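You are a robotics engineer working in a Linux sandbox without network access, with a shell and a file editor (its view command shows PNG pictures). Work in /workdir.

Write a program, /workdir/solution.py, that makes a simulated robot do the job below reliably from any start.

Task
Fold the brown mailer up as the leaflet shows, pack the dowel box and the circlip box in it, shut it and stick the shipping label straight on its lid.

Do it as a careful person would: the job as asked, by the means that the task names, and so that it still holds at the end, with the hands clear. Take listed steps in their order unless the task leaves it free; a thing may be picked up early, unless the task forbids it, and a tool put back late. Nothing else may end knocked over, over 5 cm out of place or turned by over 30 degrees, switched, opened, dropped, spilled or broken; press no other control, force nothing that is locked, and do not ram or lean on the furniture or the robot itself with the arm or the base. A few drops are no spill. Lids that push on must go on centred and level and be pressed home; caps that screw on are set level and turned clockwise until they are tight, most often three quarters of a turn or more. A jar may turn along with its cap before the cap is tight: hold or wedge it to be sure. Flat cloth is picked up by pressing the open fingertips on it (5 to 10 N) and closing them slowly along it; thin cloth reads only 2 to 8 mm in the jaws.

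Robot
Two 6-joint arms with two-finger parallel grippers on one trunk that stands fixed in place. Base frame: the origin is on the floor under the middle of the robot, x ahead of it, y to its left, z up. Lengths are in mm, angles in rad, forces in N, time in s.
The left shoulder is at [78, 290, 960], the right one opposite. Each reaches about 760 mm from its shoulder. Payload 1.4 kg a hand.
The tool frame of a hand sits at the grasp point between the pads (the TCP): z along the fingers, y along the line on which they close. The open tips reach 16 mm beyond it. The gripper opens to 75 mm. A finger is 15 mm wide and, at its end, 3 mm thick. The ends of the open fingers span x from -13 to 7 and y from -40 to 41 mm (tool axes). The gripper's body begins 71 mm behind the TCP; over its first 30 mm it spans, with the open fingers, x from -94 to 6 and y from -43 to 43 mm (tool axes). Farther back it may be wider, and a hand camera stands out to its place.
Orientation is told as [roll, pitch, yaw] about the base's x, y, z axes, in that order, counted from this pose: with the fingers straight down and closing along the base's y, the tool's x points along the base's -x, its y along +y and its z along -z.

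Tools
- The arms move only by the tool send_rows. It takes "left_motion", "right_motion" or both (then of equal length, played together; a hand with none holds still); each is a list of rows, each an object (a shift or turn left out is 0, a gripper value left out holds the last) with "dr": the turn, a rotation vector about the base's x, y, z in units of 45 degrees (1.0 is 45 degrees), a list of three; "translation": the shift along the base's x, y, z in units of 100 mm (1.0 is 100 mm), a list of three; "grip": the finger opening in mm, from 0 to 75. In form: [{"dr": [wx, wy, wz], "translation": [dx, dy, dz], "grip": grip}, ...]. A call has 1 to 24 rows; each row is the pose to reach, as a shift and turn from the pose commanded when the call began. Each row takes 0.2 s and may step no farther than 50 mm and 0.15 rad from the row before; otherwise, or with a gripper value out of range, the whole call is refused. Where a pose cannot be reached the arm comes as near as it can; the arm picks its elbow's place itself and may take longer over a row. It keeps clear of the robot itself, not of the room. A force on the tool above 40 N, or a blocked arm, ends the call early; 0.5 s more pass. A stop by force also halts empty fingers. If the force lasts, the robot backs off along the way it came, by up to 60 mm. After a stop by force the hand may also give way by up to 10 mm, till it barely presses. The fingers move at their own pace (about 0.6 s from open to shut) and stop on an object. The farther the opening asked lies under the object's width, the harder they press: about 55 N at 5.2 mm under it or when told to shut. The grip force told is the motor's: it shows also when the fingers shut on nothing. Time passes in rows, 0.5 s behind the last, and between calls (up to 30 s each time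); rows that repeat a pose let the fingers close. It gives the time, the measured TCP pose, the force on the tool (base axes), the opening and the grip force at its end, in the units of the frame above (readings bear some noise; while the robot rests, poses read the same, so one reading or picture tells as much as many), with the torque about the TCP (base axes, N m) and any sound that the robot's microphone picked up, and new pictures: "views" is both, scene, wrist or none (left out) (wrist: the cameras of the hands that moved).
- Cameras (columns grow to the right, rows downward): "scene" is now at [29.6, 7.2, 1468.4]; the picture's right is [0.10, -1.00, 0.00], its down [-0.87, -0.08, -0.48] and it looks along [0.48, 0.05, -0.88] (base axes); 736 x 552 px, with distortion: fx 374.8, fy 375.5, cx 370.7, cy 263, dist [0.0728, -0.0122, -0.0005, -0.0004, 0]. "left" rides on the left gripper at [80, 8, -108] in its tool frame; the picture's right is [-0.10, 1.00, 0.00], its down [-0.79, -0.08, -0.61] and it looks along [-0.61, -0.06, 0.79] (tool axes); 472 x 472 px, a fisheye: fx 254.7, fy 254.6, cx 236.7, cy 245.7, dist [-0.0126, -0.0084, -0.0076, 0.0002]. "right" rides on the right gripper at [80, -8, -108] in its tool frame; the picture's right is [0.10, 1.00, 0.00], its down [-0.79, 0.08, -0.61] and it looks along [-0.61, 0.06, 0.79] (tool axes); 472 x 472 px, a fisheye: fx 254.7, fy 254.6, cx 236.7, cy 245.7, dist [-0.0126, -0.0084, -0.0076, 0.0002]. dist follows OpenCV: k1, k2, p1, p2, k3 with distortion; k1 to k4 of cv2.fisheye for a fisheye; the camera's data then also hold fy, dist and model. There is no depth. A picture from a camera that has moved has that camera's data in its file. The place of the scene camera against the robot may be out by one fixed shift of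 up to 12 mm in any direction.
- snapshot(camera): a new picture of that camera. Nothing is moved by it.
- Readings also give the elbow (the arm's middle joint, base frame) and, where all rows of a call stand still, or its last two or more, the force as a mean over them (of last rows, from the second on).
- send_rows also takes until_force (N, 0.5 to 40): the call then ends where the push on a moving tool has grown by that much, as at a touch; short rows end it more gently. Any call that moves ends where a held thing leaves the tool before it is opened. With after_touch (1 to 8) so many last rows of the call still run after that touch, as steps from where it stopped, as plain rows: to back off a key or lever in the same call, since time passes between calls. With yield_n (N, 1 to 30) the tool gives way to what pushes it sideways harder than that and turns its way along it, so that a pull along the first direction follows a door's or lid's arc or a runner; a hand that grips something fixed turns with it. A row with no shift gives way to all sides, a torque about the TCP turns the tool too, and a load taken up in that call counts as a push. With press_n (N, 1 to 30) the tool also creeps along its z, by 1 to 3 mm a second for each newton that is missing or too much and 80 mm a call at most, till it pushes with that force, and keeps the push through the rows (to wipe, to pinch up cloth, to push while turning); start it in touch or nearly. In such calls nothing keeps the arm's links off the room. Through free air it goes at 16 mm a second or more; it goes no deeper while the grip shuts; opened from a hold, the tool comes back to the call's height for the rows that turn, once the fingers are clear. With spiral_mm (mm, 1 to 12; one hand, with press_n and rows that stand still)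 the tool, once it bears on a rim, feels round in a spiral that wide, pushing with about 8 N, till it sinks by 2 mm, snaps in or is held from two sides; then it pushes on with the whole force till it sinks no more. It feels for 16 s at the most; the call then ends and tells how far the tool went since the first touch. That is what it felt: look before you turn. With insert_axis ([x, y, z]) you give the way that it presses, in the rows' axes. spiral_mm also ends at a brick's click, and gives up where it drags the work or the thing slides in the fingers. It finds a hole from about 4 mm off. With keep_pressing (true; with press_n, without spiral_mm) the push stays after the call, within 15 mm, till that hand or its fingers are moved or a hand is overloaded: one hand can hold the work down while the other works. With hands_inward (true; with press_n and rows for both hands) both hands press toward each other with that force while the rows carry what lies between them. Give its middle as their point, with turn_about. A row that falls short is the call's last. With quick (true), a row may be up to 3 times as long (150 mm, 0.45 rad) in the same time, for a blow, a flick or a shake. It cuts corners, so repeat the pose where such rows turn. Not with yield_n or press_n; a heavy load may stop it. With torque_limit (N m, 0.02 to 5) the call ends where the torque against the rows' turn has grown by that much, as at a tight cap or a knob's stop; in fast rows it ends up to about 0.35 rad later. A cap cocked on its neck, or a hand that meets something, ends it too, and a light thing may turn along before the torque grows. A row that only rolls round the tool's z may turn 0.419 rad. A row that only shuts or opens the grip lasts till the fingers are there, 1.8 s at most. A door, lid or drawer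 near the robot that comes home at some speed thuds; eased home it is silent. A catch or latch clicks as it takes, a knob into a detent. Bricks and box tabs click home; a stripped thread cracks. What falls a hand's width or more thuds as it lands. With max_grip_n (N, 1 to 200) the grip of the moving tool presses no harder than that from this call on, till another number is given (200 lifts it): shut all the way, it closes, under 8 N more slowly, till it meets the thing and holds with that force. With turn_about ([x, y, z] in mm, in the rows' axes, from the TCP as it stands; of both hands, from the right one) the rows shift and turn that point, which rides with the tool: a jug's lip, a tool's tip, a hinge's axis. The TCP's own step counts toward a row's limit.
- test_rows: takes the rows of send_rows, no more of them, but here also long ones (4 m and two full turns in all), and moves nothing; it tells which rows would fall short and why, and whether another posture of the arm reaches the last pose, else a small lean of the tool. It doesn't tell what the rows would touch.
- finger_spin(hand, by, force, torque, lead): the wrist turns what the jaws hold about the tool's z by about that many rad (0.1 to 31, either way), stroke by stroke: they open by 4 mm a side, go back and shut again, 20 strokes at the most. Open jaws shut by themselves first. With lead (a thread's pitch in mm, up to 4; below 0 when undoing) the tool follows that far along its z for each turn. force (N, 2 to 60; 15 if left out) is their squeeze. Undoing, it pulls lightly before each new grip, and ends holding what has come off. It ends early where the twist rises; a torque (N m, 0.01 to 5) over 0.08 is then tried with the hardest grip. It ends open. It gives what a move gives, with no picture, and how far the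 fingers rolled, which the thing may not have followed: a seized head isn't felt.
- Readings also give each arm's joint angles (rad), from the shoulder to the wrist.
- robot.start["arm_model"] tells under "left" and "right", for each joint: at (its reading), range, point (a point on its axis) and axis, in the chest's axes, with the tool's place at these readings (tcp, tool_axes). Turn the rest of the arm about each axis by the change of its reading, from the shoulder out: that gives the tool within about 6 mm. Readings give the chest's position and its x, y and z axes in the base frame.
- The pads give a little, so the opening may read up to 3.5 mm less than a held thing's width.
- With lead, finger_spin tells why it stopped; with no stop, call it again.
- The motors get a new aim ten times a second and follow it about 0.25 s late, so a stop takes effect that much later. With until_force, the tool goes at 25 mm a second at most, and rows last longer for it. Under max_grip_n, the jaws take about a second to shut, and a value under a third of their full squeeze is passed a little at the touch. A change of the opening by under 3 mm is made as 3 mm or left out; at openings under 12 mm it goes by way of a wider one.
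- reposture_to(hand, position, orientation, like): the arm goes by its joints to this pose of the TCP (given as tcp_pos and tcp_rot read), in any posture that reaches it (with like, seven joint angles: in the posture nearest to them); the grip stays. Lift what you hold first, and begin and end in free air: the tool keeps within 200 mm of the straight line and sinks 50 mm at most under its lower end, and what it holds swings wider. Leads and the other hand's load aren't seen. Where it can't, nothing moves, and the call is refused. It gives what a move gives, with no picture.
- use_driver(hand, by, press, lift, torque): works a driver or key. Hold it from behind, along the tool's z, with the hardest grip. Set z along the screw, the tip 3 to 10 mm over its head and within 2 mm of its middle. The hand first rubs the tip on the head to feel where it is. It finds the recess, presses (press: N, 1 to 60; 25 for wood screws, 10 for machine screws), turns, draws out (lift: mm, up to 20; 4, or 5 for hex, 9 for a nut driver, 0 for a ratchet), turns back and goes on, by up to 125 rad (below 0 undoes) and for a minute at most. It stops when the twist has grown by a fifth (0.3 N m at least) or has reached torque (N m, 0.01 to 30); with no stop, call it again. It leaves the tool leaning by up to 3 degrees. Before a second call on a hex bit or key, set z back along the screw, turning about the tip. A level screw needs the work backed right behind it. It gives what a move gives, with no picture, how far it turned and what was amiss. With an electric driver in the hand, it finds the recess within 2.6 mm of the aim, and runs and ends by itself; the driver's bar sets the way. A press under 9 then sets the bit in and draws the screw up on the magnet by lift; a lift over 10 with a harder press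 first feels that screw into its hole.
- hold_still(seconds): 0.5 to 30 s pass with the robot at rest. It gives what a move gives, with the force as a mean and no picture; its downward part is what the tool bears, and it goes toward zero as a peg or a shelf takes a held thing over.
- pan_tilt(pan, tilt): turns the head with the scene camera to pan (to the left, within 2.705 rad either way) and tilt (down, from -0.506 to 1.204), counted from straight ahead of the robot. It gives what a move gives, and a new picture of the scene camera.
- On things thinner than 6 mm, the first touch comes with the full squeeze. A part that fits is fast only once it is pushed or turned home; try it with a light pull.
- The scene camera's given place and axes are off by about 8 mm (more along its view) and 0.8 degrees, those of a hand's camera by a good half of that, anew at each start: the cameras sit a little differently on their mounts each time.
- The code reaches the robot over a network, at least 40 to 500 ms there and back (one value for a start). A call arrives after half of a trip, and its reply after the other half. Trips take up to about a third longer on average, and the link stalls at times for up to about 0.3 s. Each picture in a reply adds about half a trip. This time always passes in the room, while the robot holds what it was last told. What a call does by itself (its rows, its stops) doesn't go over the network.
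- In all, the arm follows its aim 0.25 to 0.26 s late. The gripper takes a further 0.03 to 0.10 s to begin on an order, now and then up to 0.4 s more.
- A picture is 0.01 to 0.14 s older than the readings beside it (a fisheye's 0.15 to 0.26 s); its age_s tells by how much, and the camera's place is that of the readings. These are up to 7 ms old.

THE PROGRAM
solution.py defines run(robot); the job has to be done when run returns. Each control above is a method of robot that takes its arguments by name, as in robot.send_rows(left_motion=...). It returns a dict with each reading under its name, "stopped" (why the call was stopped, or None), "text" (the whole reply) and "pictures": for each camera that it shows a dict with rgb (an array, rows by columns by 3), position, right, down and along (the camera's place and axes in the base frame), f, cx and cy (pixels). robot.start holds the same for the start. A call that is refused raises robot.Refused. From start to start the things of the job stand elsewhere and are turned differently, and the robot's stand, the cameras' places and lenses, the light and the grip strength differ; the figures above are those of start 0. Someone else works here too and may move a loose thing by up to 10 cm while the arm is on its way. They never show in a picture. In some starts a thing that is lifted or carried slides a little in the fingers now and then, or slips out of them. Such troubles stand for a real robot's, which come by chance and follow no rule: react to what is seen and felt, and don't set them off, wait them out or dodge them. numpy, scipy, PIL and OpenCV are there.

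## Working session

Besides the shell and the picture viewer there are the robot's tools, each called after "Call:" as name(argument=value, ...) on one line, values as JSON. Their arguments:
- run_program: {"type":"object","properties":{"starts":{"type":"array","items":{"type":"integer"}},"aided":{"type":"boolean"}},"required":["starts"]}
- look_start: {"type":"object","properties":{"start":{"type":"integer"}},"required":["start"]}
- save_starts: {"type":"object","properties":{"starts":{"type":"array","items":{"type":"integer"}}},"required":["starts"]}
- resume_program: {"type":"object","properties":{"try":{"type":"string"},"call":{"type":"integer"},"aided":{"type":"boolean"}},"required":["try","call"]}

Start 0 reads:
time_s: 0.0
left_tcp_pos: [301.2, 146.3, 988.4]
left_tcp_rot: [0.004, -0.004, 0.0]
left_force: [0.4, 0.2, -0.1]
left_moment: [0.0, -0.03, 0.0]
left_finger_gap: 74.9
left_grip_force: 0.0
left_joint angles: [0.497, 0.197, 0.0, 1.574, 1.37, 1.576, 0.496]
left_elbow: [123.1, 266.1, 1219.0]
right_tcp_pos: [262.2, -465.8, 1003.4]
right_tcp_rot: [-0.012, -0.002, -0.003]
right_force: [0.4, 0.2, -0.1]
right_moment: [0.01, 0.01, -0.01]
right_finger_gap: 74.9
right_grip_force: 0.1
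right_joint angles: [-0.588, 0.089, 0.0, 1.639, 1.405, 1.58, -0.585]
right_elbow: [96.0, -324.0, 1222.9]
chest position: [0.1, 0.1, 960.0]
chest axes: [[1.0, 0.0, 0.0], [0.0, 1.0, 0.0], [0.0, 0.0, 1.0]]
head pan, tilt: [0.096, 1.07]
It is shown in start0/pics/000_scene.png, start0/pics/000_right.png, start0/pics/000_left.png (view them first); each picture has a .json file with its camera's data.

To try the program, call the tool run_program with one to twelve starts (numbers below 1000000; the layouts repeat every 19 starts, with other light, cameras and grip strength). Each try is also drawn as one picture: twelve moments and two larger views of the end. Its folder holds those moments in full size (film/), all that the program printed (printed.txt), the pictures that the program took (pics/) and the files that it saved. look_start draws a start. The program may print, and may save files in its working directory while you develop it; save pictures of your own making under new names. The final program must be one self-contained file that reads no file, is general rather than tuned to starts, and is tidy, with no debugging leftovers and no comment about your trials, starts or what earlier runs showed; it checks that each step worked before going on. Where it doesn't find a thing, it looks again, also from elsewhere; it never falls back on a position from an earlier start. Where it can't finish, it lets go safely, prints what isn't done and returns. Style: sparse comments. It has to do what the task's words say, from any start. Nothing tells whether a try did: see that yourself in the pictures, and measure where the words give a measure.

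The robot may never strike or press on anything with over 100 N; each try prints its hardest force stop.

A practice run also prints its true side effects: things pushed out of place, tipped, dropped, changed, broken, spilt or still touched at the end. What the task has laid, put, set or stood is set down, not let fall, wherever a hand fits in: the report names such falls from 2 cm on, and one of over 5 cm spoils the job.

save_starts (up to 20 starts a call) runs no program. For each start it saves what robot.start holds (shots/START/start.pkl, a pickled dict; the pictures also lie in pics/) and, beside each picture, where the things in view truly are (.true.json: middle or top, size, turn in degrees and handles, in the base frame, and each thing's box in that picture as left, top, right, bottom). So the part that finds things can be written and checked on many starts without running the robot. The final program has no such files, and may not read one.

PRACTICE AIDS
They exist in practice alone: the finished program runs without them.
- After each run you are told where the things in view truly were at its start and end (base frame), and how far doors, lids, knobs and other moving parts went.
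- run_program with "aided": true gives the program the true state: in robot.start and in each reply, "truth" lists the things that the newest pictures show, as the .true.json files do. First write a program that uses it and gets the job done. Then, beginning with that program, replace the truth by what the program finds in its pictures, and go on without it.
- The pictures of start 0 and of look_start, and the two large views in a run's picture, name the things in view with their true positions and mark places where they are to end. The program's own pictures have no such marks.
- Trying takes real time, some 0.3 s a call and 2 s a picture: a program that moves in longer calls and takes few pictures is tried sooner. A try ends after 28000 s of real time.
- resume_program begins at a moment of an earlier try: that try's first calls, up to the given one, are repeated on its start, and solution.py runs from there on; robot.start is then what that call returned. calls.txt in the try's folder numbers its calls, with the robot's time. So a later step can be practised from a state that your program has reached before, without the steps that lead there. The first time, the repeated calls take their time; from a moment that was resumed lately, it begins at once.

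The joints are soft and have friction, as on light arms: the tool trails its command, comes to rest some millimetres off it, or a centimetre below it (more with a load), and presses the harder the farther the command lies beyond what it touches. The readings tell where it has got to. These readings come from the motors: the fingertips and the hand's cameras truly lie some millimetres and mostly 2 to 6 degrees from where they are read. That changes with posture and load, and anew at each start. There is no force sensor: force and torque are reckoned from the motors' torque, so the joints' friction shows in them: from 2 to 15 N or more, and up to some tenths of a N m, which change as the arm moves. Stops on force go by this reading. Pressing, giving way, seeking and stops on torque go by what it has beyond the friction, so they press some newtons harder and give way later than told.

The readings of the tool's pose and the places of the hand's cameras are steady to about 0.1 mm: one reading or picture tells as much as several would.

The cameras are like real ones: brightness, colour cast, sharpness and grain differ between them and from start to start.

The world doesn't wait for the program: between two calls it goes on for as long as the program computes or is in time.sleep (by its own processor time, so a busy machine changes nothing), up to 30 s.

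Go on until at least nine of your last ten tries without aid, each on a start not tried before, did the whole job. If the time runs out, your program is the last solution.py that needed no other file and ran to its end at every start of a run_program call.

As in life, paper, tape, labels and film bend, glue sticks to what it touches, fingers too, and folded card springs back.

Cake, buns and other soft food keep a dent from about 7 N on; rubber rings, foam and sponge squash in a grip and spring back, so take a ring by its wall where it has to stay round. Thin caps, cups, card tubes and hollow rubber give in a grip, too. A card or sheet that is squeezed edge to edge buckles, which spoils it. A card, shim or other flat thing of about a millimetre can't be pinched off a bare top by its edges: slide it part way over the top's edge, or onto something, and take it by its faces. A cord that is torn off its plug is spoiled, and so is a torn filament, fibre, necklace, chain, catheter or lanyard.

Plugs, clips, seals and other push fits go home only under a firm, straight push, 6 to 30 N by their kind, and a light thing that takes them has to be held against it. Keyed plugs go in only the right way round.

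```bash
cd /workdir; ls -laR . | head -50; cat start0/pics/*.json; nproc; free -g; python3 -c "import cv2, scipy, numpy; print(cv2.__version__, scipy.__version__, numpy.__version__)"
```

```text
.:
total 16
drwxr-xr-x  4 agent agent 4096 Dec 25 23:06 .
drwxr-xr-x 22 root  root  4096 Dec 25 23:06 ..
drwxr-xr-x  2 agent agent 4096 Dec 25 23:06 pics
drwxr-xr-x  3 agent agent 4096 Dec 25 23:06 start0

./pics:
total 8
drwxr-xr-x 2 agent agent 4096 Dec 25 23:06 .
drwxr-xr-x 4 agent agent 4096 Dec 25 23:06 ..

./start0:
total 12
drwxr-xr-x 3 agent agent 4096 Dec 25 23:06 .
drwxr-xr-x 4 agent agent 4096 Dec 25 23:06 ..
drwxr-xr-x 2 agent agent 4096 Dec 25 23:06 pics

./start0/pics:
total 1384
drwxr-xr-x 2 agent agent   4096 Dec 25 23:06 .
drwxr-xr-x 3 agent agent   4096 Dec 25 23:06 ..
-rw-r--r-- 1 agent agent    271 Jan  1  1970 000_left.json
-rw-r--r-- 1 agent agent 382306 Jan  1  1970 000_left.png
-rw-r--r-- 1 agent agent    275 Jan  1  1970 000_right.json
-rw-r--r-- 1 agent agent 361763 Jan  1  1970 000_right.png
-rw-r--r-- 1 agent agent    272 Jan  1  1970 000_scene.json
-rw-r--r-- 1 agent agent 646990 Jan  1  1970 000_scene.png
{"position": [221.2, 154.3, 1096.7], "right": [0.099, 0.9951, 0.0037], "down": [0.7847, -0.0805, 0.6145], "along": [0.6118, -0.058, -0.7888], "f": 254.7, "cx": 236.7, "cy": 245.7, "fy": 254.6, "dist": [-0.0126, -0.0084, -0.0076, 0.0002], "model": "fisheye", "age_s": 0.2}{"position": [182.1, -471.4, 1111.2], "right": [-0.0926, 0.9956, -0.013], "down": [0.7863, 0.0812, 0.6126], "along": [0.6109, 0.0465, -0.7903], "f": 254.7, "cx": 236.7, "cy": 245.7, "fy": 254.6, "dist": [-0.0126, -0.0084, -0.0076, 0.0002], "model": "fisheye", "age_s": 0.215}{"position": [29.6, 7.2, 1468.4], "right": [0.0952, -0.9955, 0.0], "down": [-0.8732, -0.0835, -0.4802], "along":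 [0.478, 0.0457, -0.8772], "f": 374.8, "cx": 370.7, "cy": 263.0, "fy": 375.5, "dist": [0.0728, -0.0122, -0.0005, -0.0004, 0], "model": "radial", "age_s": 0.036}2
               total        used        free      shared  buff/cache   available
Mem:               3           0           3           0           0           3
Swap:              0           0           0
4.12.0 1.16.1 2.3.5
```

View /workdir/start0/pics/000_scene.png

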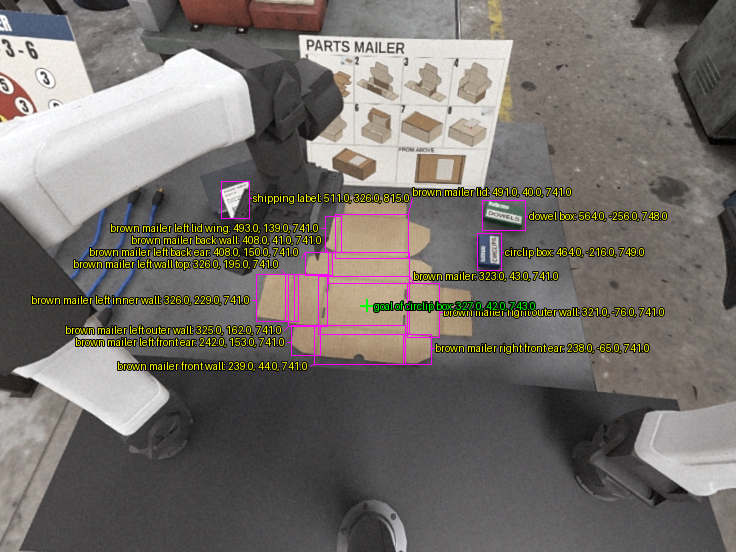

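View /workdir/start0/pics/000_right.png

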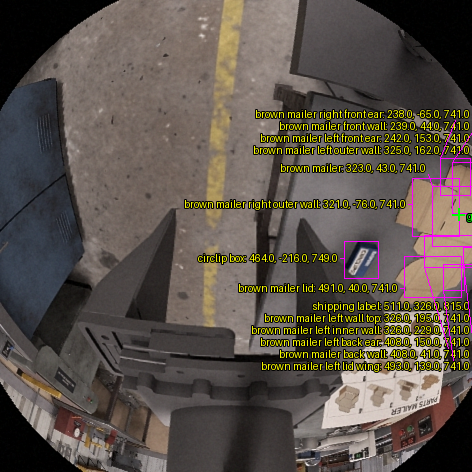

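View /workdir/start0/pics/000_left.png

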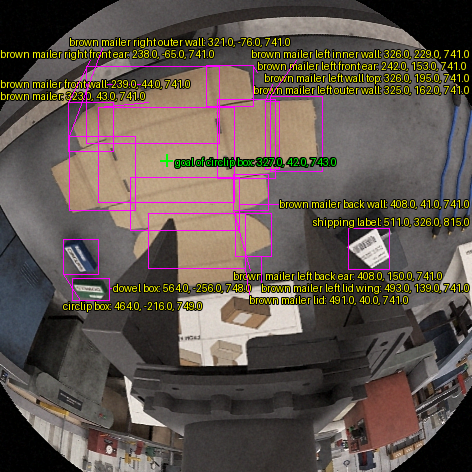

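Call:
save_starts(starts=[0,1,2,3,4,5,6,7,8,9,10,11,12,13,14,15,16,17,18])

```text
shots/0: start.pkl, pics/000_scene.true.json, pics/000_right.true.json, pics/000_left.true.json
shots/1: start.pkl, pics/000_scene.true.json, pics/000_right.true.json, pics/000_left.true.json
shots/2: start.pkl, pics/000_scene.true.json, pics/000_right.true.json, pics/000_left.true.json
shots/3: start.pkl, pics/000_scene.true.json, pics/000_right.true.json, pics/000_left.true.json
shots/4: start.pkl, pics/000_scene.true.json, pics/000_right.true.json, pics/000_left.true.json
shots/5: start.pkl, pics/000_scene.true.json, pics/000_right.true.json, pics/000_left.true.json
shots/6: start.pkl, pics/000_scene.true.json, pics/000_right.true.json, pics/000_left.true.json
shots/7: start.pkl, pics/000_scene.true.json, pics/000_right.true.json, pics/000_left.true.json
shots/8: start.pkl, pics/000_scene.true.json, pics/000_right.true.json, pics/000_left.true.json
shots/9: start.pkl, pics/000_scene.true.json, pics/000_right.true.json, pics/000_left.true.json
shots/10: start.pkl, pics/000_scene.true.json, pics/000_right.true.json, pics/000_left.true.json
shots/11: start.pkl, pics/000_scene.true.json, pics/000_right.true.json, pics/000_left.true.json
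shots/12: start.pkl, pics/000_scene.true.json, pics/000_right.true.json, pics/000_left.true.json
shots/13: start.pkl, pics/000_scene.true.json, pics/000_right.true.json, pics/000_left.true.json
shots/14: start.pkl, pics/000_scene.true.json, pics/000_right.true.json, pics/000_left.true.json
shots/15: start.pkl, pics/000_scene.true.json, pics/000_right.true.json, pics/000_left.true.json
shots/16: start.pkl, pics/000_scene.true.json, pics/000_right.true.json, pics/000_left.true.json
shots/17: start.pkl, pics/000_scene.true.json, pics/000_right.true.json, pics/000_left.true.json
shots/18: start.pkl, pics/000_scene.true.json, pics/000_right.true.json, pics/000_left.true.json
```

```bash
cd /workdir; ls -R shots | head -30; ls pics | head; cat shots/0/pics/*scene.true.json 2>/dev/null || find . -name "*.true.json" | head
```

```text
shots:
0
1
10
11
12
13
14
15
16
17
18
2
3
4
5
6
7
8
9

shots/0:
pics
start.pkl

shots/0/pics:
000_left.json
000_left.png
000_left.true.json
000_right.json
{"time_s": 0.0, "things": [{"name": "brown mailer", "centre": [323.0, 43.0, 741.0], "size": [176.0, 108.0, 3.0], "yaw": -91.0, "tilt": 0, "foot_top_z": [740.0, 743.0], "box": [318, 276, 409, 334]}, {"name": "dowel box", "centre": [564.0, -256.0, 748.0], "size": [85.0, 50.0, 17.0], "yaw": -102.0, "tilt": 0, "foot_top_z": [740.0, 757.0], "box": [482, 200, 525, 230]}, {"name": "brown mailer inside", "top": [327.0, 42.0, 743.0], "size": [132.0, 81.0], "yaw": -91.0}, {"name": "circlip box", "centre": [464.0, -216.0, 749.0], "size": [75.0, 45.0, 18.0], "yaw": -3.0, "tilt": 0, "foot_top_z": [740.0, 758.0], "box": [477, 233, 501, 270]}, {"name": "shipping label", "centre": [511.0, 326.0, 815.0], "size": [60.0, 80.0, 0.0], "yaw": -60.0, "tilt": 0, "foot_top_z": [815.0, 816.0], "box": [221, 181, 249, 218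]}, {"name": "brown mailer left outer wall", "centre": [325.0, 162.0, 741.0], "moves": "turns", "axis": [1.0, -0.02, 0.0], "pivot": [325.0, 131.0, 741.0], "now": -0.0, "shut_open": [90.0, 0.0], "box": [288, 274, 327, 326]}, {"name": "brown mailer left wall top", "centre": [326.0, 195.0, 741.0], "moves": "turns", "axis": [1.0, -0.02, 0.0], "pivot": [326.0, 192.0, 741.0], "now": 0.0, "shut_open": [90.0, 0.0], "box": [285, 274, 298, 321]}, {"name": "brown mailer left front ear", "centre": [242.0, 153.0, 741.0], "handles": [[246.0, 171.0, 741.0]], "moves": "turns", "axis": [1.0, -0.02, 0.0], "pivot": [239.0, 129.0, 741.0], "now": -0.0, "shut_open": [90.0, 0.0], "box": [291, 325, 320, 355]}, {"name": "brown mailer left inner wall", "centre": [326.0, 229.0, 741.0], "handles": [[327.0, 251.0, 741.0]], "moves": "turns", "axis": [1.0, -0.02, 0.0], "pivot": [326.0, 199.0, 741.0], "now": 0.0, "shut_open": [90.0, 0.0], "box": [256, 274, 294, 321]}, {"name": "brown mailer left back ear", "centre": [408.0, 150.0, 741.0], "handles": [[404.0, 168.0, 741.0]], "moves": "turns", "axis": [1.0, -0.02, 0.0], "pivot": [410.0, 126.0, 741.0], "now": 0.0, "shut_open": [90.0, 0.0], "box": [305, 252, 332, 275]}, {"name": "brown mailer front wall", "centre": [239.0, 44.0, 741.0], "moves": "turns", "axis": [0.02, 1.0, 0.0], "pivot": [269.0, 43.0, 741.0], "now": 0.0, "shut_open": [90.0, 0.0], "box": [314, 325, 405, 364]}, {"name": "brown mailer back wall", "centre": [408.0, 41.0, 741.0], "moves": "turns", "axis": [-0.02, -1.0, 0.0], "pivot": [377.0, 42.0, 741.0], "now": -0.0, "shut_open": [90.0, 0.0], "box": [328, 252, 409, 283]}, {"name": "brown mailer left lid wing", "centre": [493.0, 139.0, 741.0], "handles": [[504.0, 161.0, 741.0]], "moves": "turns", "axis": [1.0, -0.02, 0.0], "pivot": [490.0, 117.0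, 741.0], "now": 0.0, "shut_open": [90.0, 0.0], "box": [325, 216, 341, 252]}, {"name": "brown mailer lid", "centre": [491.0, 40.0, 741.0], "moves": "turns", "axis": [-0.02, -1.0, 0.0], "pivot": [438.0, 41.0, 741.0], "now": -0.0, "shut_open": [90.0, 0.0], "box": [335, 214, 408, 258]}, {"name": "brown mailer right front ear", "centre": [238.0, -65.0, 741.0], "handles": [[242.0, -83.0, 741.0]], "moves": "turns", "axis": [-1.0, 0.02, 0.0], "pivot": [236.0, -41.0, 741.0], "now": -0.0, "shut_open": [90.0, 0.0], "box": [403, 334, 431, 364]}, {"name": "brown mailer right outer wall", "centre": [321.0, -76.0, 741.0], "moves": "turns", "axis": [-1.0, 0.02, 0.0], "pivot": [322.0, -46.0, 741.0], "now": -0.0, "shut_open": [90.0, 0.0], "box": [407, 283, 439, 337]}]}
```

```bash
cd /workdir; cat > /tmp/a.py <<'E'
import json,pickle
for s in range(19):
    seen={}
    for c in ['scene','left','right']:
        for t in json.load(open(f'shots/{s}/pics/000_{c}.true.json'))['things']:
            seen.setdefault(t['name'],t)
    print('---',s)
    for n,t in seen.items():
        if 'moves' not in t: print('  ',n,{k:v for k,v in t.items() if k not in('name','box')})
    if s in (0,1):
        for n,t in seen.items():
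            if 'moves' in t: print('  ',n,{k:v for k,v in t.items() if k not in('name','box')})
d=pickle.load(open('shots/0/start.pkl','rb'))
for k,v in d.items():
    if k!='pictures': print(k,v)
print({k:(v if k!='rgb' else v.shape) for k,v in d['pictures']['scene'].items()})
E
python3 /tmp/a.py
```

```text
--- 0
   brown mailer {'centre': [323.0, 43.0, 741.0], 'size': [176.0, 108.0, 3.0], 'yaw': -91.0, 'tilt': 0, 'foot_top_z': [740.0, 743.0]}
   dowel box {'centre': [564.0, -256.0, 748.0], 'size': [85.0, 50.0, 17.0], 'yaw': -102.0, 'tilt': 0, 'foot_top_z': [740.0, 757.0]}
   brown mailer inside {'top': [327.0, 42.0, 743.0], 'size': [132.0, 81.0], 'yaw': -91.0}
   circlip box {'centre': [464.0, -216.0, 749.0], 'size': [75.0, 45.0, 18.0], 'yaw': -3.0, 'tilt': 0, 'foot_top_z': [740.0, 758.0]}
   shipping label {'centre': [511.0, 326.0, 815.0], 'size': [60.0, 80.0, 0.0], 'yaw': -60.0, 'tilt': 0, 'foot_top_z': [815.0, 816.0]}
   brown mailer left outer wall {'centre': [325.0, 162.0, 741.0], 'moves': 'turns', 'axis': [1.0, -0.02, 0.0], 'pivot': [325.0, 131.0, 741.0], 'now': -0.0, 'shut_open': [90.0, 0.0]}
   brown mailer left wall top {'centre': [326.0, 195.0, 741.0], 'moves': 'turns', 'axis': [1.0, -0.02, 0.0], 'pivot': [326.0, 192.0, 741.0], 'now': 0.0, 'shut_open': [90.0, 0.0]}
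   brown mailer left front ear {'centre': [242.0, 153.0, 741.0], 'handles': [[246.0, 171.0, 741.0]], 'moves': 'turns', 'axis': [1.0, -0.02, 0.0], 'pivot': [239.0, 129.0, 741.0], 'now': -0.0, 'shut_open': [90.0, 0.0]}
   brown mailer left inner wall {'centre': [326.0, 229.0, 741.0], 'handles': [[327.0, 251.0, 741.0]], 'moves': 'turns', 'axis': [1.0, -0.02, 0.0], 'pivot': [326.0, 199.0, 741.0], 'now': 0.0, 'shut_open': [90.0, 0.0]}
   brown mailer left back ear {'centre': [408.0, 150.0, 741.0], 'handles': [[404.0, 168.0, 741.0]], 'moves': 'turns', 'axis': [1.0, -0.02, 0.0], 'pivot': [410.0, 126.0, 741.0], 'now': 0.0, 'shut_open': [90.0, 0.0]}
   brown mailer front wall {'centre': [239.0, 44.0, 741.0], 'moves': 'turns', 'axis': [0.02, 1.0, 0.0], 'pivot': [269.0, 43.0, 741.0], 'now': 0.0, 'shut_open': [90.0, 0.0]}
   brown mailer back wall {'centre': [408.0, 41.0, 741.0], 'moves': 'turns', 'axis': [-0.02, -1.0, 0.0], 'pivot': [377.0, 42.0, 741.0], 'now': -0.0, 'shut_open': [90.0, 0.0]}
   brown mailer left lid wing {'centre': [493.0, 139.0, 741.0], 'handles': [[504.0, 161.0, 741.0]], 'moves': 'turns', 'axis': [1.0, -0.02, 0.0], 'pivot': [490.0, 117.0, 741.0], 'now': 0.0, 'shut_open': [90.0, 0.0]}
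   brown mailer lid {'centre': [491.0, 40.0, 741.0], 'moves': 'turns', 'axis': [-0.02, -1.0, 0.0], 'pivot': [438.0, 41.0, 741.0], 'now': -0.0, 'shut_open': [90.0, 0.0]}
   brown mailer right front ear {'centre': [238.0, -65.0, 741.0], 'handles': [[242.0, -83.0, 741.0]], 'moves': 'turns', 'axis': [-1.0, 0.02, 0.0], 'pivot': [236.0, -41.0, 741.0], 'now': -0.0, 'shut_open': [90.0, 0.0]}
   brown mailer right outer wall {'centre': [321.0, -76.0, 741.0], 'moves': 'turns', 'axis': [-1.0, 0.02, 0.0], 'pivot': [322.0, -46.0, 741.0], 'now': -0.0, 'shut_open': [90.0, 0.0]}
--- 1
   brown mailer {'centre': [459.0, 17.0, 741.0], 'size': [176.0, 108.0, 3.0], 'yaw': 153.0, 'tilt': 0, 'foot_top_z': [740.0, 743.0]}
   dowel box {'centre': [549.0, -294.0, 748.0], 'size': [85.0, 50.0, 17.0], 'yaw': 144.0, 'tilt': 0, 'foot_top_z': [740.0, 757.0]}
   brown mailer inside {'top': [457.0, 13.0, 743.0], 'size': [132.0, 81.0], 'yaw': 153.0}
   circlip box {'centre': [353.0, -437.0, 749.0], 'size': [75.0, 45.0, 18.0], 'yaw': -11.0, 'tilt': 0, 'foot_top_z': [740.0, 758.0]}
   shipping label {'centre': [518.0, 240.0, 815.0], 'size': [60.0, 80.0, 0.0], 'yaw': -90.0, 'tilt': 0, 'foot_top_z': [815.0, 816.0]}
   lead boot {'centre': [299.0, 445.0, 749.0], 'size': [18.0, 18.0, 49.0], 'yaw': -90.0, 'tilt': 90, 'foot_top_z': [740.0, 758.0]}
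   ignition lead {'centre': [450.0, 439.0, 745.0], 'corners': [[578.0, 445.0, 749.0], [322.0, 445.0, 749.0], [322.0, 445.0, 749.0], [578.0, 445.0, 749.0]], 'top_z': 749.0}
   brown mailer tuck flap {'centre': [349.0, -204.0, 741.0], 'handles': [[340.0, -221.0, 741.0]], 'moves': 'turns', 'axis': [-0.89, 0.45, 0.0], 'pivot': [361.0, -180.0, 741.0], 'now': -0.0, 'shut_open': [90.0, 0.0]}
   brown mailer lid {'centre': [384.0, -133.0, 741.0], 'moves': 'turns', 'axis': [-0.89, 0.45, 0.0], 'pivot': [408.0, -86.0, 741.0], 'now': -0.0, 'shut_open': [90.0, 0.0]}
   brown mailer left lid wing {'centre': [473.0, -178.0, 741.0], 'handles': [[488.0, -197.0, 741.0]], 'moves': 'turns', 'axis': [-0.45, -0.89, 0.0], 'pivot': [454.0, -166.0, 741.0], 'now': 0.0, 'shut_open': [90.0, 0.0]}
   brown mailer right lid wing {'centre': [295.0, -89.0, 741.0], 'handles': [[271.0, -89.0, 741.0]], 'moves': 'turns', 'axis': [0.45, 0.89, 0.0], 'pivot': [316.0, -97.0, 741.0], 'now': 0.0, 'shut_open': [90.0, 0.0]}
   brown mailer back wall {'centre': [421.0, -59.0, 741.0], 'moves': 'turns', 'axis': [-0.89, 0.45, 0.0], 'pivot': [435.0, -31.0, 741.0], 'now': -0.0, 'shut_open': [90.0, 0.0]}
--- 2
   brown mailer {'centre': [426.0, -30.0, 741.0], 'size': [176.0, 108.0, 3.0], 'yaw': -83.0, 'tilt': 0, 'foot_top_z': [740.0, 743.0]}
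   dowel box {'centre': [580.0, -194.0, 748.0], 'size': [85.0, 50.0, 17.0], 'yaw': 133.0, 'tilt': 0, 'foot_top_z': [740.0, 757.0]}
   brown mailer inside {'top': [430.0, -30.0, 743.0], 'size': [132.0, 81.0], 'yaw': -83.0}
   circlip box {'centre': [374.0, -335.0, 749.0], 'size': [75.0, 45.0, 18.0], 'yaw': -161.0, 'tilt': 0, 'foot_top_z': [740.0, 758.0]}
   shipping label {'centre': [502.0, 404.0, 815.0], 'size': [60.0, 80.0, 0.0], 'yaw': -96.0, 'tilt': 0, 'foot_top_z': [815.0, 816.0]}
--- 3
   brown mailer {'centre': [405.0, -4.0, 741.0], 'size': [176.0, 108.0, 3.0], 'yaw': 164.0, 'tilt': 0, 'foot_top_z': [740.0, 743.0]}
   dowel box {'centre': [577.0, -271.0, 748.0], 'size': [85.0, 50.0, 17.0], 'yaw': -169.0, 'tilt': 0, 'foot_top_z': [740.0, 757.0]}
   brown mailer inside {'top': [404.0, -8.0, 743.0], 'size': [132.0, 81.0], 'yaw': 164.0}
   circlip box {'centre': [307.0, -302.0, 749.0], 'size': [75.0, 45.0, 18.0], 'yaw': 154.0, 'tilt': 0, 'foot_top_z': [740.0, 758.0]}
   shipping label {'centre': [455.0, 355.0, 815.0], 'size': [60.0, 80.0, 0.0], 'yaw': -127.0, 'tilt': 0, 'foot_top_z': [815.0, 816.0]}
--- 4
   brown mailer {'centre': [354.0, -57.0, 741.0], 'size': [176.0, 108.0, 3.0], 'yaw': -100.0, 'tilt': 0, 'foot_top_z': [740.0, 743.0]}
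   dowel box {'centre': [518.0, -352.0, 748.0], 'size': [85.0, 50.0, 17.0], 'yaw': -79.0, 'tilt': 0, 'foot_top_z': [740.0, 757.0]}
   brown mailer inside {'top': [358.0, -57.0, 743.0], 'size': [132.0, 81.0], 'yaw': -100.0}
   circlip box {'centre': [320.0, -363.0, 749.0], 'size': [75.0, 45.0, 18.0], 'yaw': -121.0, 'tilt': 0, 'foot_top_z': [740.0, 758.0]}
   shipping label {'centre': [444.0, 198.0, 815.0], 'size': [60.0, 80.0, 0.0], 'yaw': -74.0, 'tilt': 0, 'foot_top_z': [815.0, 816.0]}
--- 5
   brown mailer {'centre': [460.0, 105.0, 741.0], 'size': [176.0, 108.0, 3.0], 'yaw': -105.0, 'tilt': 0, 'foot_top_z': [740.0, 743.0]}
   dowel box {'centre': [629.0, -118.0, 748.0], 'size': [85.0, 50.0, 17.0], 'yaw': -35.0, 'tilt': 0, 'foot_top_z': [740.0, 757.0]}
   brown mailer inside {'top': [463.0, 104.0, 743.0], 'size': [132.0, 81.0], 'yaw': -105.0}
   circlip box {'centre': [600.0, -224.0, 749.0], 'size': [75.0, 45.0, 18.0], 'yaw': -100.0, 'tilt': 0, 'foot_top_z': [740.0, 758.0]}
   shipping label {'centre': [566.0, 466.0, 815.0], 'size': [60.0, 80.0, 0.0], 'yaw': -122.0, 'tilt': 0, 'foot_top_z': [815.0, 816.0]}
--- 6
   brown mailer {'centre': [277.0, 10.0, 741.0], 'size': [176.0, 108.0, 3.0], 'yaw': -81.0, 'tilt': 0, 'foot_top_z': [740.0, 743.0]}
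   dowel box {'centre': [508.0, -240.0, 748.0], 'size': [85.0, 50.0, 17.0], 'yaw': 139.0, 'tilt': 0, 'foot_top_z': [740.0, 757.0]}
   brown mailer inside {'top': [281.0, 11.0, 743.0], 'size': [132.0, 81.0], 'yaw': -81.0}
   circlip box {'centre': [401.0, -318.0, 749.0], 'size': [75.0, 45.0, 18.0], 'yaw': 117.0, 'tilt': 0, 'foot_top_z': [740.0, 758.0]}
   shipping label {'centre': [383.0, 297.0, 815.0], 'size': [60.0, 80.0, 0.0], 'yaw': -53.0, 'tilt': 0, 'foot_top_z': [815.0, 816.0]}
--- 7
   brown mailer {'centre': [445.0, -102.0, 741.0], 'size': [176.0, 108.0, 3.0], 'yaw': -71.0, 'tilt': 0, 'foot_top_z': [740.0, 743.0]}
   dowel box {'centre': [648.0, -342.0, 748.0], 'size': [85.0, 50.0, 17.0], 'yaw': 105.0, 'tilt': 0, 'foot_top_z': [740.0, 757.0]}
   brown mailer inside {'top': [448.0, -100.0, 743.0], 'size': [132.0, 81.0], 'yaw': -71.0}
   circlip box {'centre': [553.0, -357.0, 749.0], 'size': [75.0, 45.0, 18.0], 'yaw': -104.0, 'tilt': 0, 'foot_top_z': [740.0, 758.0]}
   shipping label {'centre': [648.0, 209.0, 815.0], 'size': [60.0, 80.0, 0.0], 'yaw': -105.0, 'tilt': 0, 'foot_top_z': [815.0, 816.0]}
--- 8
   brown mailer {'centre': [363.0, -17.0, 741.0], 'size': [176.0, 108.0, 3.0], 'yaw': -109.0, 'tilt': 0, 'foot_top_z': [740.0, 743.0]}
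   dowel box {'centre': [456.0, -320.0, 748.0], 'size': [85.0, 50.0, 17.0], 'yaw': 109.0, 'tilt': 0, 'foot_top_z': [740.0, 757.0]}
   brown mailer inside {'top': [366.0, -19.0, 743.0], 'size': [132.0, 81.0], 'yaw': -109.0}
   circlip box {'centre': [302.0, -329.0, 749.0], 'size': [75.0, 45.0, 18.0], 'yaw': -26.0, 'tilt': 0, 'foot_top_z': [740.0, 758.0]}
   shipping label {'centre': [492.0, 254.0, 815.0], 'size': [60.0, 80.0, 0.0], 'yaw': -79.0, 'tilt': 0, 'foot_top_z': [815.0, 816.0]}
   lead boot {'centre': [249.0, 445.0, 749.0], 'size': [18.0, 18.0, 49.0], 'yaw': -90.0, 'tilt': 90, 'foot_top_z': [740.0, 758.0]}
   ignition lead {'centre': [400.0, 439.0, 745.0], 'corners': [[528.0, 445.0, 749.0], [272.0, 445.0, 749.0], [272.0, 445.0, 749.0], [528.0, 445.0, 749.0]], 'top_z': 749.0}
--- 9
   brown mailer {'centre': [385.0, -100.0, 741.0], 'size': [176.0, 108.0, 3.0], 'yaw': -94.0, 'tilt': 0, 'foot_top_z': [740.0, 743.0]}
   dowel box {'centre': [484.0, -343.0, 748.0], 'size': [85.0, 50.0, 17.0], 'yaw': 98.0, 'tilt': 0, 'foot_top_z': [740.0, 757.0]}
   brown mailer inside {'top': [389.0, -101.0, 743.0], 'size': [132.0, 81.0], 'yaw': -94.0}
   circlip box {'centre': [658.0, -277.0, 749.0], 'size': [75.0, 45.0, 18.0], 'yaw': 8.0, 'tilt': 0, 'foot_top_z': [740.0, 758.0]}
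   shipping label {'centre': [639.0, 240.0, 815.0], 'size': [60.0, 80.0, 0.0], 'yaw': -110.0, 'tilt': 0, 'foot_top_z': [815.0, 816.0]}
--- 10
   brown mailer {'centre': [251.0, -86.0, 741.0], 'size': [176.0, 108.0, 3.0], 'yaw': -64.0, 'tilt': 0, 'foot_top_z': [740.0, 743.0]}
   dowel box {'centre': [408.0, -221.0, 748.0], 'size': [85.0, 50.0, 17.0], 'yaw': -75.0, 'tilt': 0, 'foot_top_z': [740.0, 757.0]}
   brown mailer inside {'top': [254.0, -84.0, 743.0], 'size': [132.0, 81.0], 'yaw': -64.0}
   circlip box {'centre': [539.0, -240.0, 749.0], 'size': [75.0, 45.0, 18.0], 'yaw': -155.0, 'tilt': 0, 'foot_top_z': [740.0, 758.0]}
   shipping label {'centre': [429.0, 332.0, 815.0], 'size': [60.0, 80.0, 0.0], 'yaw': -82.0, 'tilt': 0, 'foot_top_z': [815.0, 816.0]}
--- 11
   brown mailer {'centre': [439.0, 31.0, 741.0], 'size': [176.0, 108.0, 3.0], 'yaw': -83.0, 'tilt': 0, 'foot_top_z': [740.0, 743.0]}
   dowel box {'centre': [637.0, -212.0, 748.0], 'size': [85.0, 50.0, 17.0], 'yaw': 139.0, 'tilt': 0, 'foot_top_z': [740.0, 757.0]}
   brown mailer inside {'top': [443.0, 31.0, 743.0], 'size': [132.0, 81.0], 'yaw': -83.0}
   circlip box {'centre': [529.0, -292.0, 749.0], 'size': [75.0, 45.0, 18.0], 'yaw': 0.0, 'tilt': 0, 'foot_top_z': [740.0, 758.0]}
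   shipping label {'centre': [578.0, 273.0, 815.0], 'size': [60.0, 80.0, 0.0], 'yaw': -69.0, 'tilt': 0, 'foot_top_z': [815.0, 816.0]}
--- 12
   brown mailer {'centre': [341.0, -92.0, 741.0], 'size': [176.0, 108.0, 3.0], 'yaw': -82.0, 'tilt': 0, 'foot_top_z': [740.0, 743.0]}
   dowel box {'centre': [571.0, -263.0, 748.0], 'size': [85.0, 50.0, 17.0], 'yaw': 113.0, 'tilt': 0, 'foot_top_z': [740.0, 757.0]}
   brown mailer inside {'top': [345.0, -91.0, 743.0], 'size': [132.0, 81.0], 'yaw': -82.0}
   circlip box {'centre': [466.0, -300.0, 749.0], 'size': [75.0, 45.0, 18.0], 'yaw': 80.0, 'tilt': 0, 'foot_top_z': [740.0, 758.0]}
   shipping label {'centre': [381.0, 283.0, 815.0], 'size': [60.0, 80.0, 0.0], 'yaw': -91.0, 'tilt': 0, 'foot_top_z': [815.0, 816.0]}
--- 13
   brown mailer {'centre': [409.0, 54.0, 741.0], 'size': [176.0, 108.0, 3.0], 'yaw': 119.0, 'tilt': 0, 'foot_top_z': [740.0, 743.0]}
   dowel box {'centre': [445.0, -316.0, 748.0], 'size': [85.0, 50.0, 17.0], 'yaw': 100.0, 'tilt': 0, 'foot_top_z': [740.0, 757.0]}
   brown mailer inside {'top': [406.0, 52.0, 743.0], 'size': [132.0, 81.0], 'yaw': 119.0}
   circlip box {'centre': [320.0, -271.0, 749.0], 'size': [75.0, 45.0, 18.0], 'yaw': -19.0, 'tilt': 0, 'foot_top_z': [740.0, 758.0]}
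   shipping label {'centre': [598.0, 270.0, 815.0], 'size': [60.0, 80.0, 0.0], 'yaw': -63.0, 'tilt': 0, 'foot_top_z': [815.0, 816.0]}
--- 14
   brown mailer {'centre': [361.0, 82.0, 741.0], 'size': [176.0, 108.0, 3.0], 'yaw': -99.0, 'tilt': 0, 'foot_top_z': [740.0, 743.0]}
   dowel box {'centre': [506.0, -224.0, 748.0], 'size': [85.0, 50.0, 17.0], 'yaw': 76.0, 'tilt': 0, 'foot_top_z': [740.0, 757.0]}
   brown mailer inside {'top': [365.0, 82.0, 743.0], 'size': [132.0, 81.0], 'yaw': -99.0}
   circlip box {'centre': [394.0, -245.0, 749.0], 'size': [75.0, 45.0, 18.0], 'yaw': 63.0, 'tilt': 0, 'foot_top_z': [740.0, 758.0]}
   shipping label {'centre': [527.0, 322.0, 815.0], 'size': [60.0, 80.0, 0.0], 'yaw': -109.0, 'tilt': 0, 'foot_top_z': [815.0, 816.0]}
--- 15
   brown mailer {'centre': [468.0, -63.0, 741.0], 'size': [176.0, 108.0, 3.0], 'yaw': -106.0, 'tilt': 0, 'foot_top_z': [740.0, 743.0]}
   dowel box {'centre': [565.0, -263.0, 748.0], 'size': [85.0, 50.0, 17.0], 'yaw': -56.0, 'tilt': 0, 'foot_top_z': [740.0, 757.0]}
   brown mailer inside {'top': [472.0, -65.0, 743.0], 'size': [132.0, 81.0], 'yaw': -106.0}
   circlip box {'centre': [450.0, -364.0, 749.0], 'size': [75.0, 45.0, 18.0], 'yaw': -145.0, 'tilt': 0, 'foot_top_z': [740.0, 758.0]}
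   shipping label {'centre': [529.0, 252.0, 815.0], 'size': [60.0, 80.0, 0.0], 'yaw': -91.0, 'tilt': 0, 'foot_top_z': [815.0, 816.0]}
   label feeder {'centre': [572.0, 252.0, 777.0], 'size': [120.0, 118.0, 75.0], 'yaw': -91.0, 'tilt': 0, 'foot_top_z': [740.0, 815.0]}
--- 16
   brown mailer {'centre': [404.0, 63.0, 741.0], 'size': [176.0, 108.0, 3.0], 'yaw': -87.0, 'tilt': 0, 'foot_top_z': [740.0, 743.0]}
   dowel box {'centre': [544.0, -181.0, 748.0], 'size': [85.0, 50.0, 17.0], 'yaw': 94.0, 'tilt': 0, 'foot_top_z': [740.0, 757.0]}
   brown mailer inside {'top': [408.0, 63.0, 743.0], 'size': [132.0, 81.0], 'yaw': -87.0}
   circlip box {'centre': [639.0, -194.0, 749.0], 'size': [75.0, 45.0, 18.0], 'yaw': -110.0, 'tilt': 0, 'foot_top_z': [740.0, 758.0]}
   shipping label {'centre': [513.0, 364.0, 815.0], 'size': [60.0, 80.0, 0.0], 'yaw': -109.0, 'tilt': 0, 'foot_top_z': [815.0, 816.0]}
--- 17
   brown mailer {'centre': [300.0, -19.0, 741.0], 'size': [176.0, 108.0, 3.0], 'yaw': -116.0, 'tilt': 0, 'foot_top_z': [740.0, 743.0]}
   dowel box {'centre': [412.0, -333.0, 748.0], 'size': [85.0, 50.0, 17.0], 'yaw': 10.0, 'tilt': 0, 'foot_top_z': [740.0, 757.0]}
   brown mailer inside {'top': [304.0, -21.0, 743.0], 'size': [132.0, 81.0], 'yaw': -116.0}
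   circlip box {'centre': [279.0, -326.0, 749.0], 'size': [75.0, 45.0, 18.0], 'yaw': -120.0, 'tilt': 0, 'foot_top_z': [740.0, 758.0]}
   shipping label {'centre': [496.0, 179.0, 815.0], 'size': [60.0, 80.0, 0.0], 'yaw': -66.0, 'tilt': 0, 'foot_top_z': [815.0, 816.0]}
--- 18
   brown mailer {'centre': [416.0, 19.0, 741.0], 'size': [176.0, 108.0, 3.0], 'yaw': -56.0, 'tilt': 0, 'foot_top_z': [740.0, 743.0]}
   dowel box {'centre': [567.0, -270.0, 748.0], 'size': [85.0, 50.0, 17.0], 'yaw': 43.0, 'tilt': 0, 'foot_top_z': [740.0, 757.0]}
   brown mailer inside {'top': [419.0, 21.0, 743.0], 'size': [132.0, 81.0], 'yaw': -56.0}
   circlip box {'centre': [428.0, -331.0, 749.0], 'size': [75.0, 45.0, 18.0], 'yaw': -108.0, 'tilt': 0, 'foot_top_z': [740.0, 758.0]}
   shipping label {'centre': [535.0, 308.0, 815.0], 'size': [60.0, 80.0, 0.0], 'yaw': -95.0, 'tilt': 0, 'foot_top_z': [815.0, 816.0]}
stopped None
text time_s: 0.0
left_tcp_pos: [301.2, 146.3, 988.4]
left_tcp_rot: [0.004, -0.004, 0.0]
left_force: [0.4, 0.2, -0.1]
left_moment: [0.0, -0.03, 0.0]
left_finger_gap: 74.9
left_grip_force: 0.0
left_joint angles: [0.497, 0.197, 0.0, 1.574, 1.37, 1.576, 0.496]
left_elbow: [123.1, 266.1, 1219.0]
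right_tcp_pos: [262.2, -465.8, 1003.4]
right_tcp_rot: [-0.012, -0.002, -0.003]
right_force: [0.4, 0.2, -0.1]
right_moment: [0.01, 0.01, -0.01]
right_finger_gap: 74.9
right_grip_force: 0.1
right_joint angles: [-0.588, 0.089, 0.0, 1.639, 1.405, 1.58, -0.585]
right_elbow: [96.0, -324.0, 1222.9]
chest position: [0.1, 0.1, 960.0]
chest axes: [[1.0, 0.0, 0.0], [0.0, 1.0, 0.0], [0.0, 0.0, 1.0]]
head pan, tilt: [0.096, 1.07]
time_s 0.0
left_tcp_pos [301.2, 146.3, 988.4]
left_tcp_rot [0.004, -0.004, 0.0]
left_force [0.4, 0.2, -0.1]
left_moment [0.0, -0.03, 0.0]
left_finger_gap 74.9
left_grip_force 0.0
left_joint angles [0.497, 0.197, 0.0, 1.574, 1.37, 1.576, 0.496]
left_elbow [123.1, 266.1, 1219.0]
right_tcp_pos [262.2, -465.8, 1003.4]
right_tcp_rot [-0.012, -0.002, -0.003]
right_force [0.4, 0.2, -0.1]
right_moment [0.01, 0.01, -0.01]
right_finger_gap 74.9
right_grip_force 0.1
right_joint angles [-0.588, 0.089, 0.0, 1.639, 1.405, 1.58, -0.585]
right_elbow [96.0, -324.0, 1222.9]
chest position [0.1, 0.1, 960.0]
chest axes [[1.0, 0.0, 0.0], [0.0, 1.0, 0.0], [0.0, 0.0, 1.0]]
head pan, tilt [0.096, 1.07]
arm_model {'left': {'at': [0.4969, 0.19775, 0.0, 1.57359, 1.36956, 1.57621, 0.49602], 'range': [[-2.58309, 3.01942], [-1.53589, 2.05949], [0.0, 0.0], [0.03491, 3.05433], [-1.53589, 1.53589], [0.03491, 3.10669], [-2.05949, 2.05949]], 'point': [[60.0, 300.0, -40.9], [77.6, 290.4, 0.0], [77.6, 290.4, 0.0], [123.2, 265.7, 258.9], [344.7, 145.6, 268.9], [379.5, 126.8, 194.9], [344.9, 145.7, 159.6]], 'axis': [[0.0, 0.0, -1.0], [0.4766, 0.8791, 0.0], [0.0, 0.0, 0.0], [0.4766, 0.8791, 0.0], [0.4766, 0.8791, 0.0], [0.8791, -0.4766, 0.0007], [-0.0031, -0.0044, 1.0]], 'slides': [False, False, False, False, False, False, False], 'tcp': [301.3, 146.3, 28.4], 'tool_axes': [[-1.0, 0.0008, -0.0031],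 [0.0008, 1.0, 0.0044], [0.0031, 0.0044, -1.0]]}, 'right': {'at': [-0.58765, 0.08954, 0.0, 1.63869, 1.40534, 1.58005, -0.58381], 'range': [[-2.58309, 3.01942], [-1.53589, 2.05949], [0.0, 0.0], [0.03491, 3.05433], [-1.53589, 1.53589], [0.03491, 3.10669], [-2.05949, 2.05949]], 'point': [[60.0, -300.0, -40.9], [76.7, -311.1, 0.0], [76.7, -311.1, 0.0], [96.3, -324.1, 262.9], [305.5, -463.5, 283.8], [338.8, -485.8, 210.1], [306.0, -464.3, 174.5]], 'axis': [[0.0, 0.0, 1.0], [0.5544, 0.8322, 0.0], [0.0, 0.0, 0.0], [0.5544, 0.8322, 0.0], [0.5544, 0.8322, 0.0], [-0.8322, 0.5544, -0.008], [0.0015, -0.0121, -0.9999]], 'slides': [False, False, False, False, False, False, False], 'tcp': [262.2, -465.7, 43.4], 'tool_axes': [[-1.0, 0.0039, -0.0016], [0.0039, 0.9999, -0.0121], [0.0015, -0.0121, -0.9999]]}}
{'position': array([  29.6,    7.2, 1468.4]), 'right': array([ 0.0952, -0.9955,  0.    ]), 'down': array([-0.8732, -0.0835, -0.4802]), 'along': array([ 0.478 ,  0.0457, -0.8772]), 'f': 374.8, 'cx': 370.7, 'cy': 263.0, 'fy': 375.5, 'dist': array([ 0.0728, -0.0122, -0.0005, -0.0004,  0.    ]), 'model': 'radial', 'age_s': 0.036, 'rgb': (552, 736, 3)}
```

```bash
cd /workdir; mkdir -p v; cat > /tmp/a.py <<'E'
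import cv2,numpy as np
ims=[cv2.imread(f'shots/{s}/pics/000_scene.png') for s in range(19)]
for k in range(0,19,6):
    g=ims[k:k+6]
    while len(g)<6: g.append(np.zeros_like(ims[0]))
    cv2.imwrite(f'v/m{k}.jpg',np.vstack([np.hstack(g[0:2]),np.hstack(g[2:4]),np.hstack(g[4:6])]))
E
python3 /tmp/a.py
```

```text
(no output)
```

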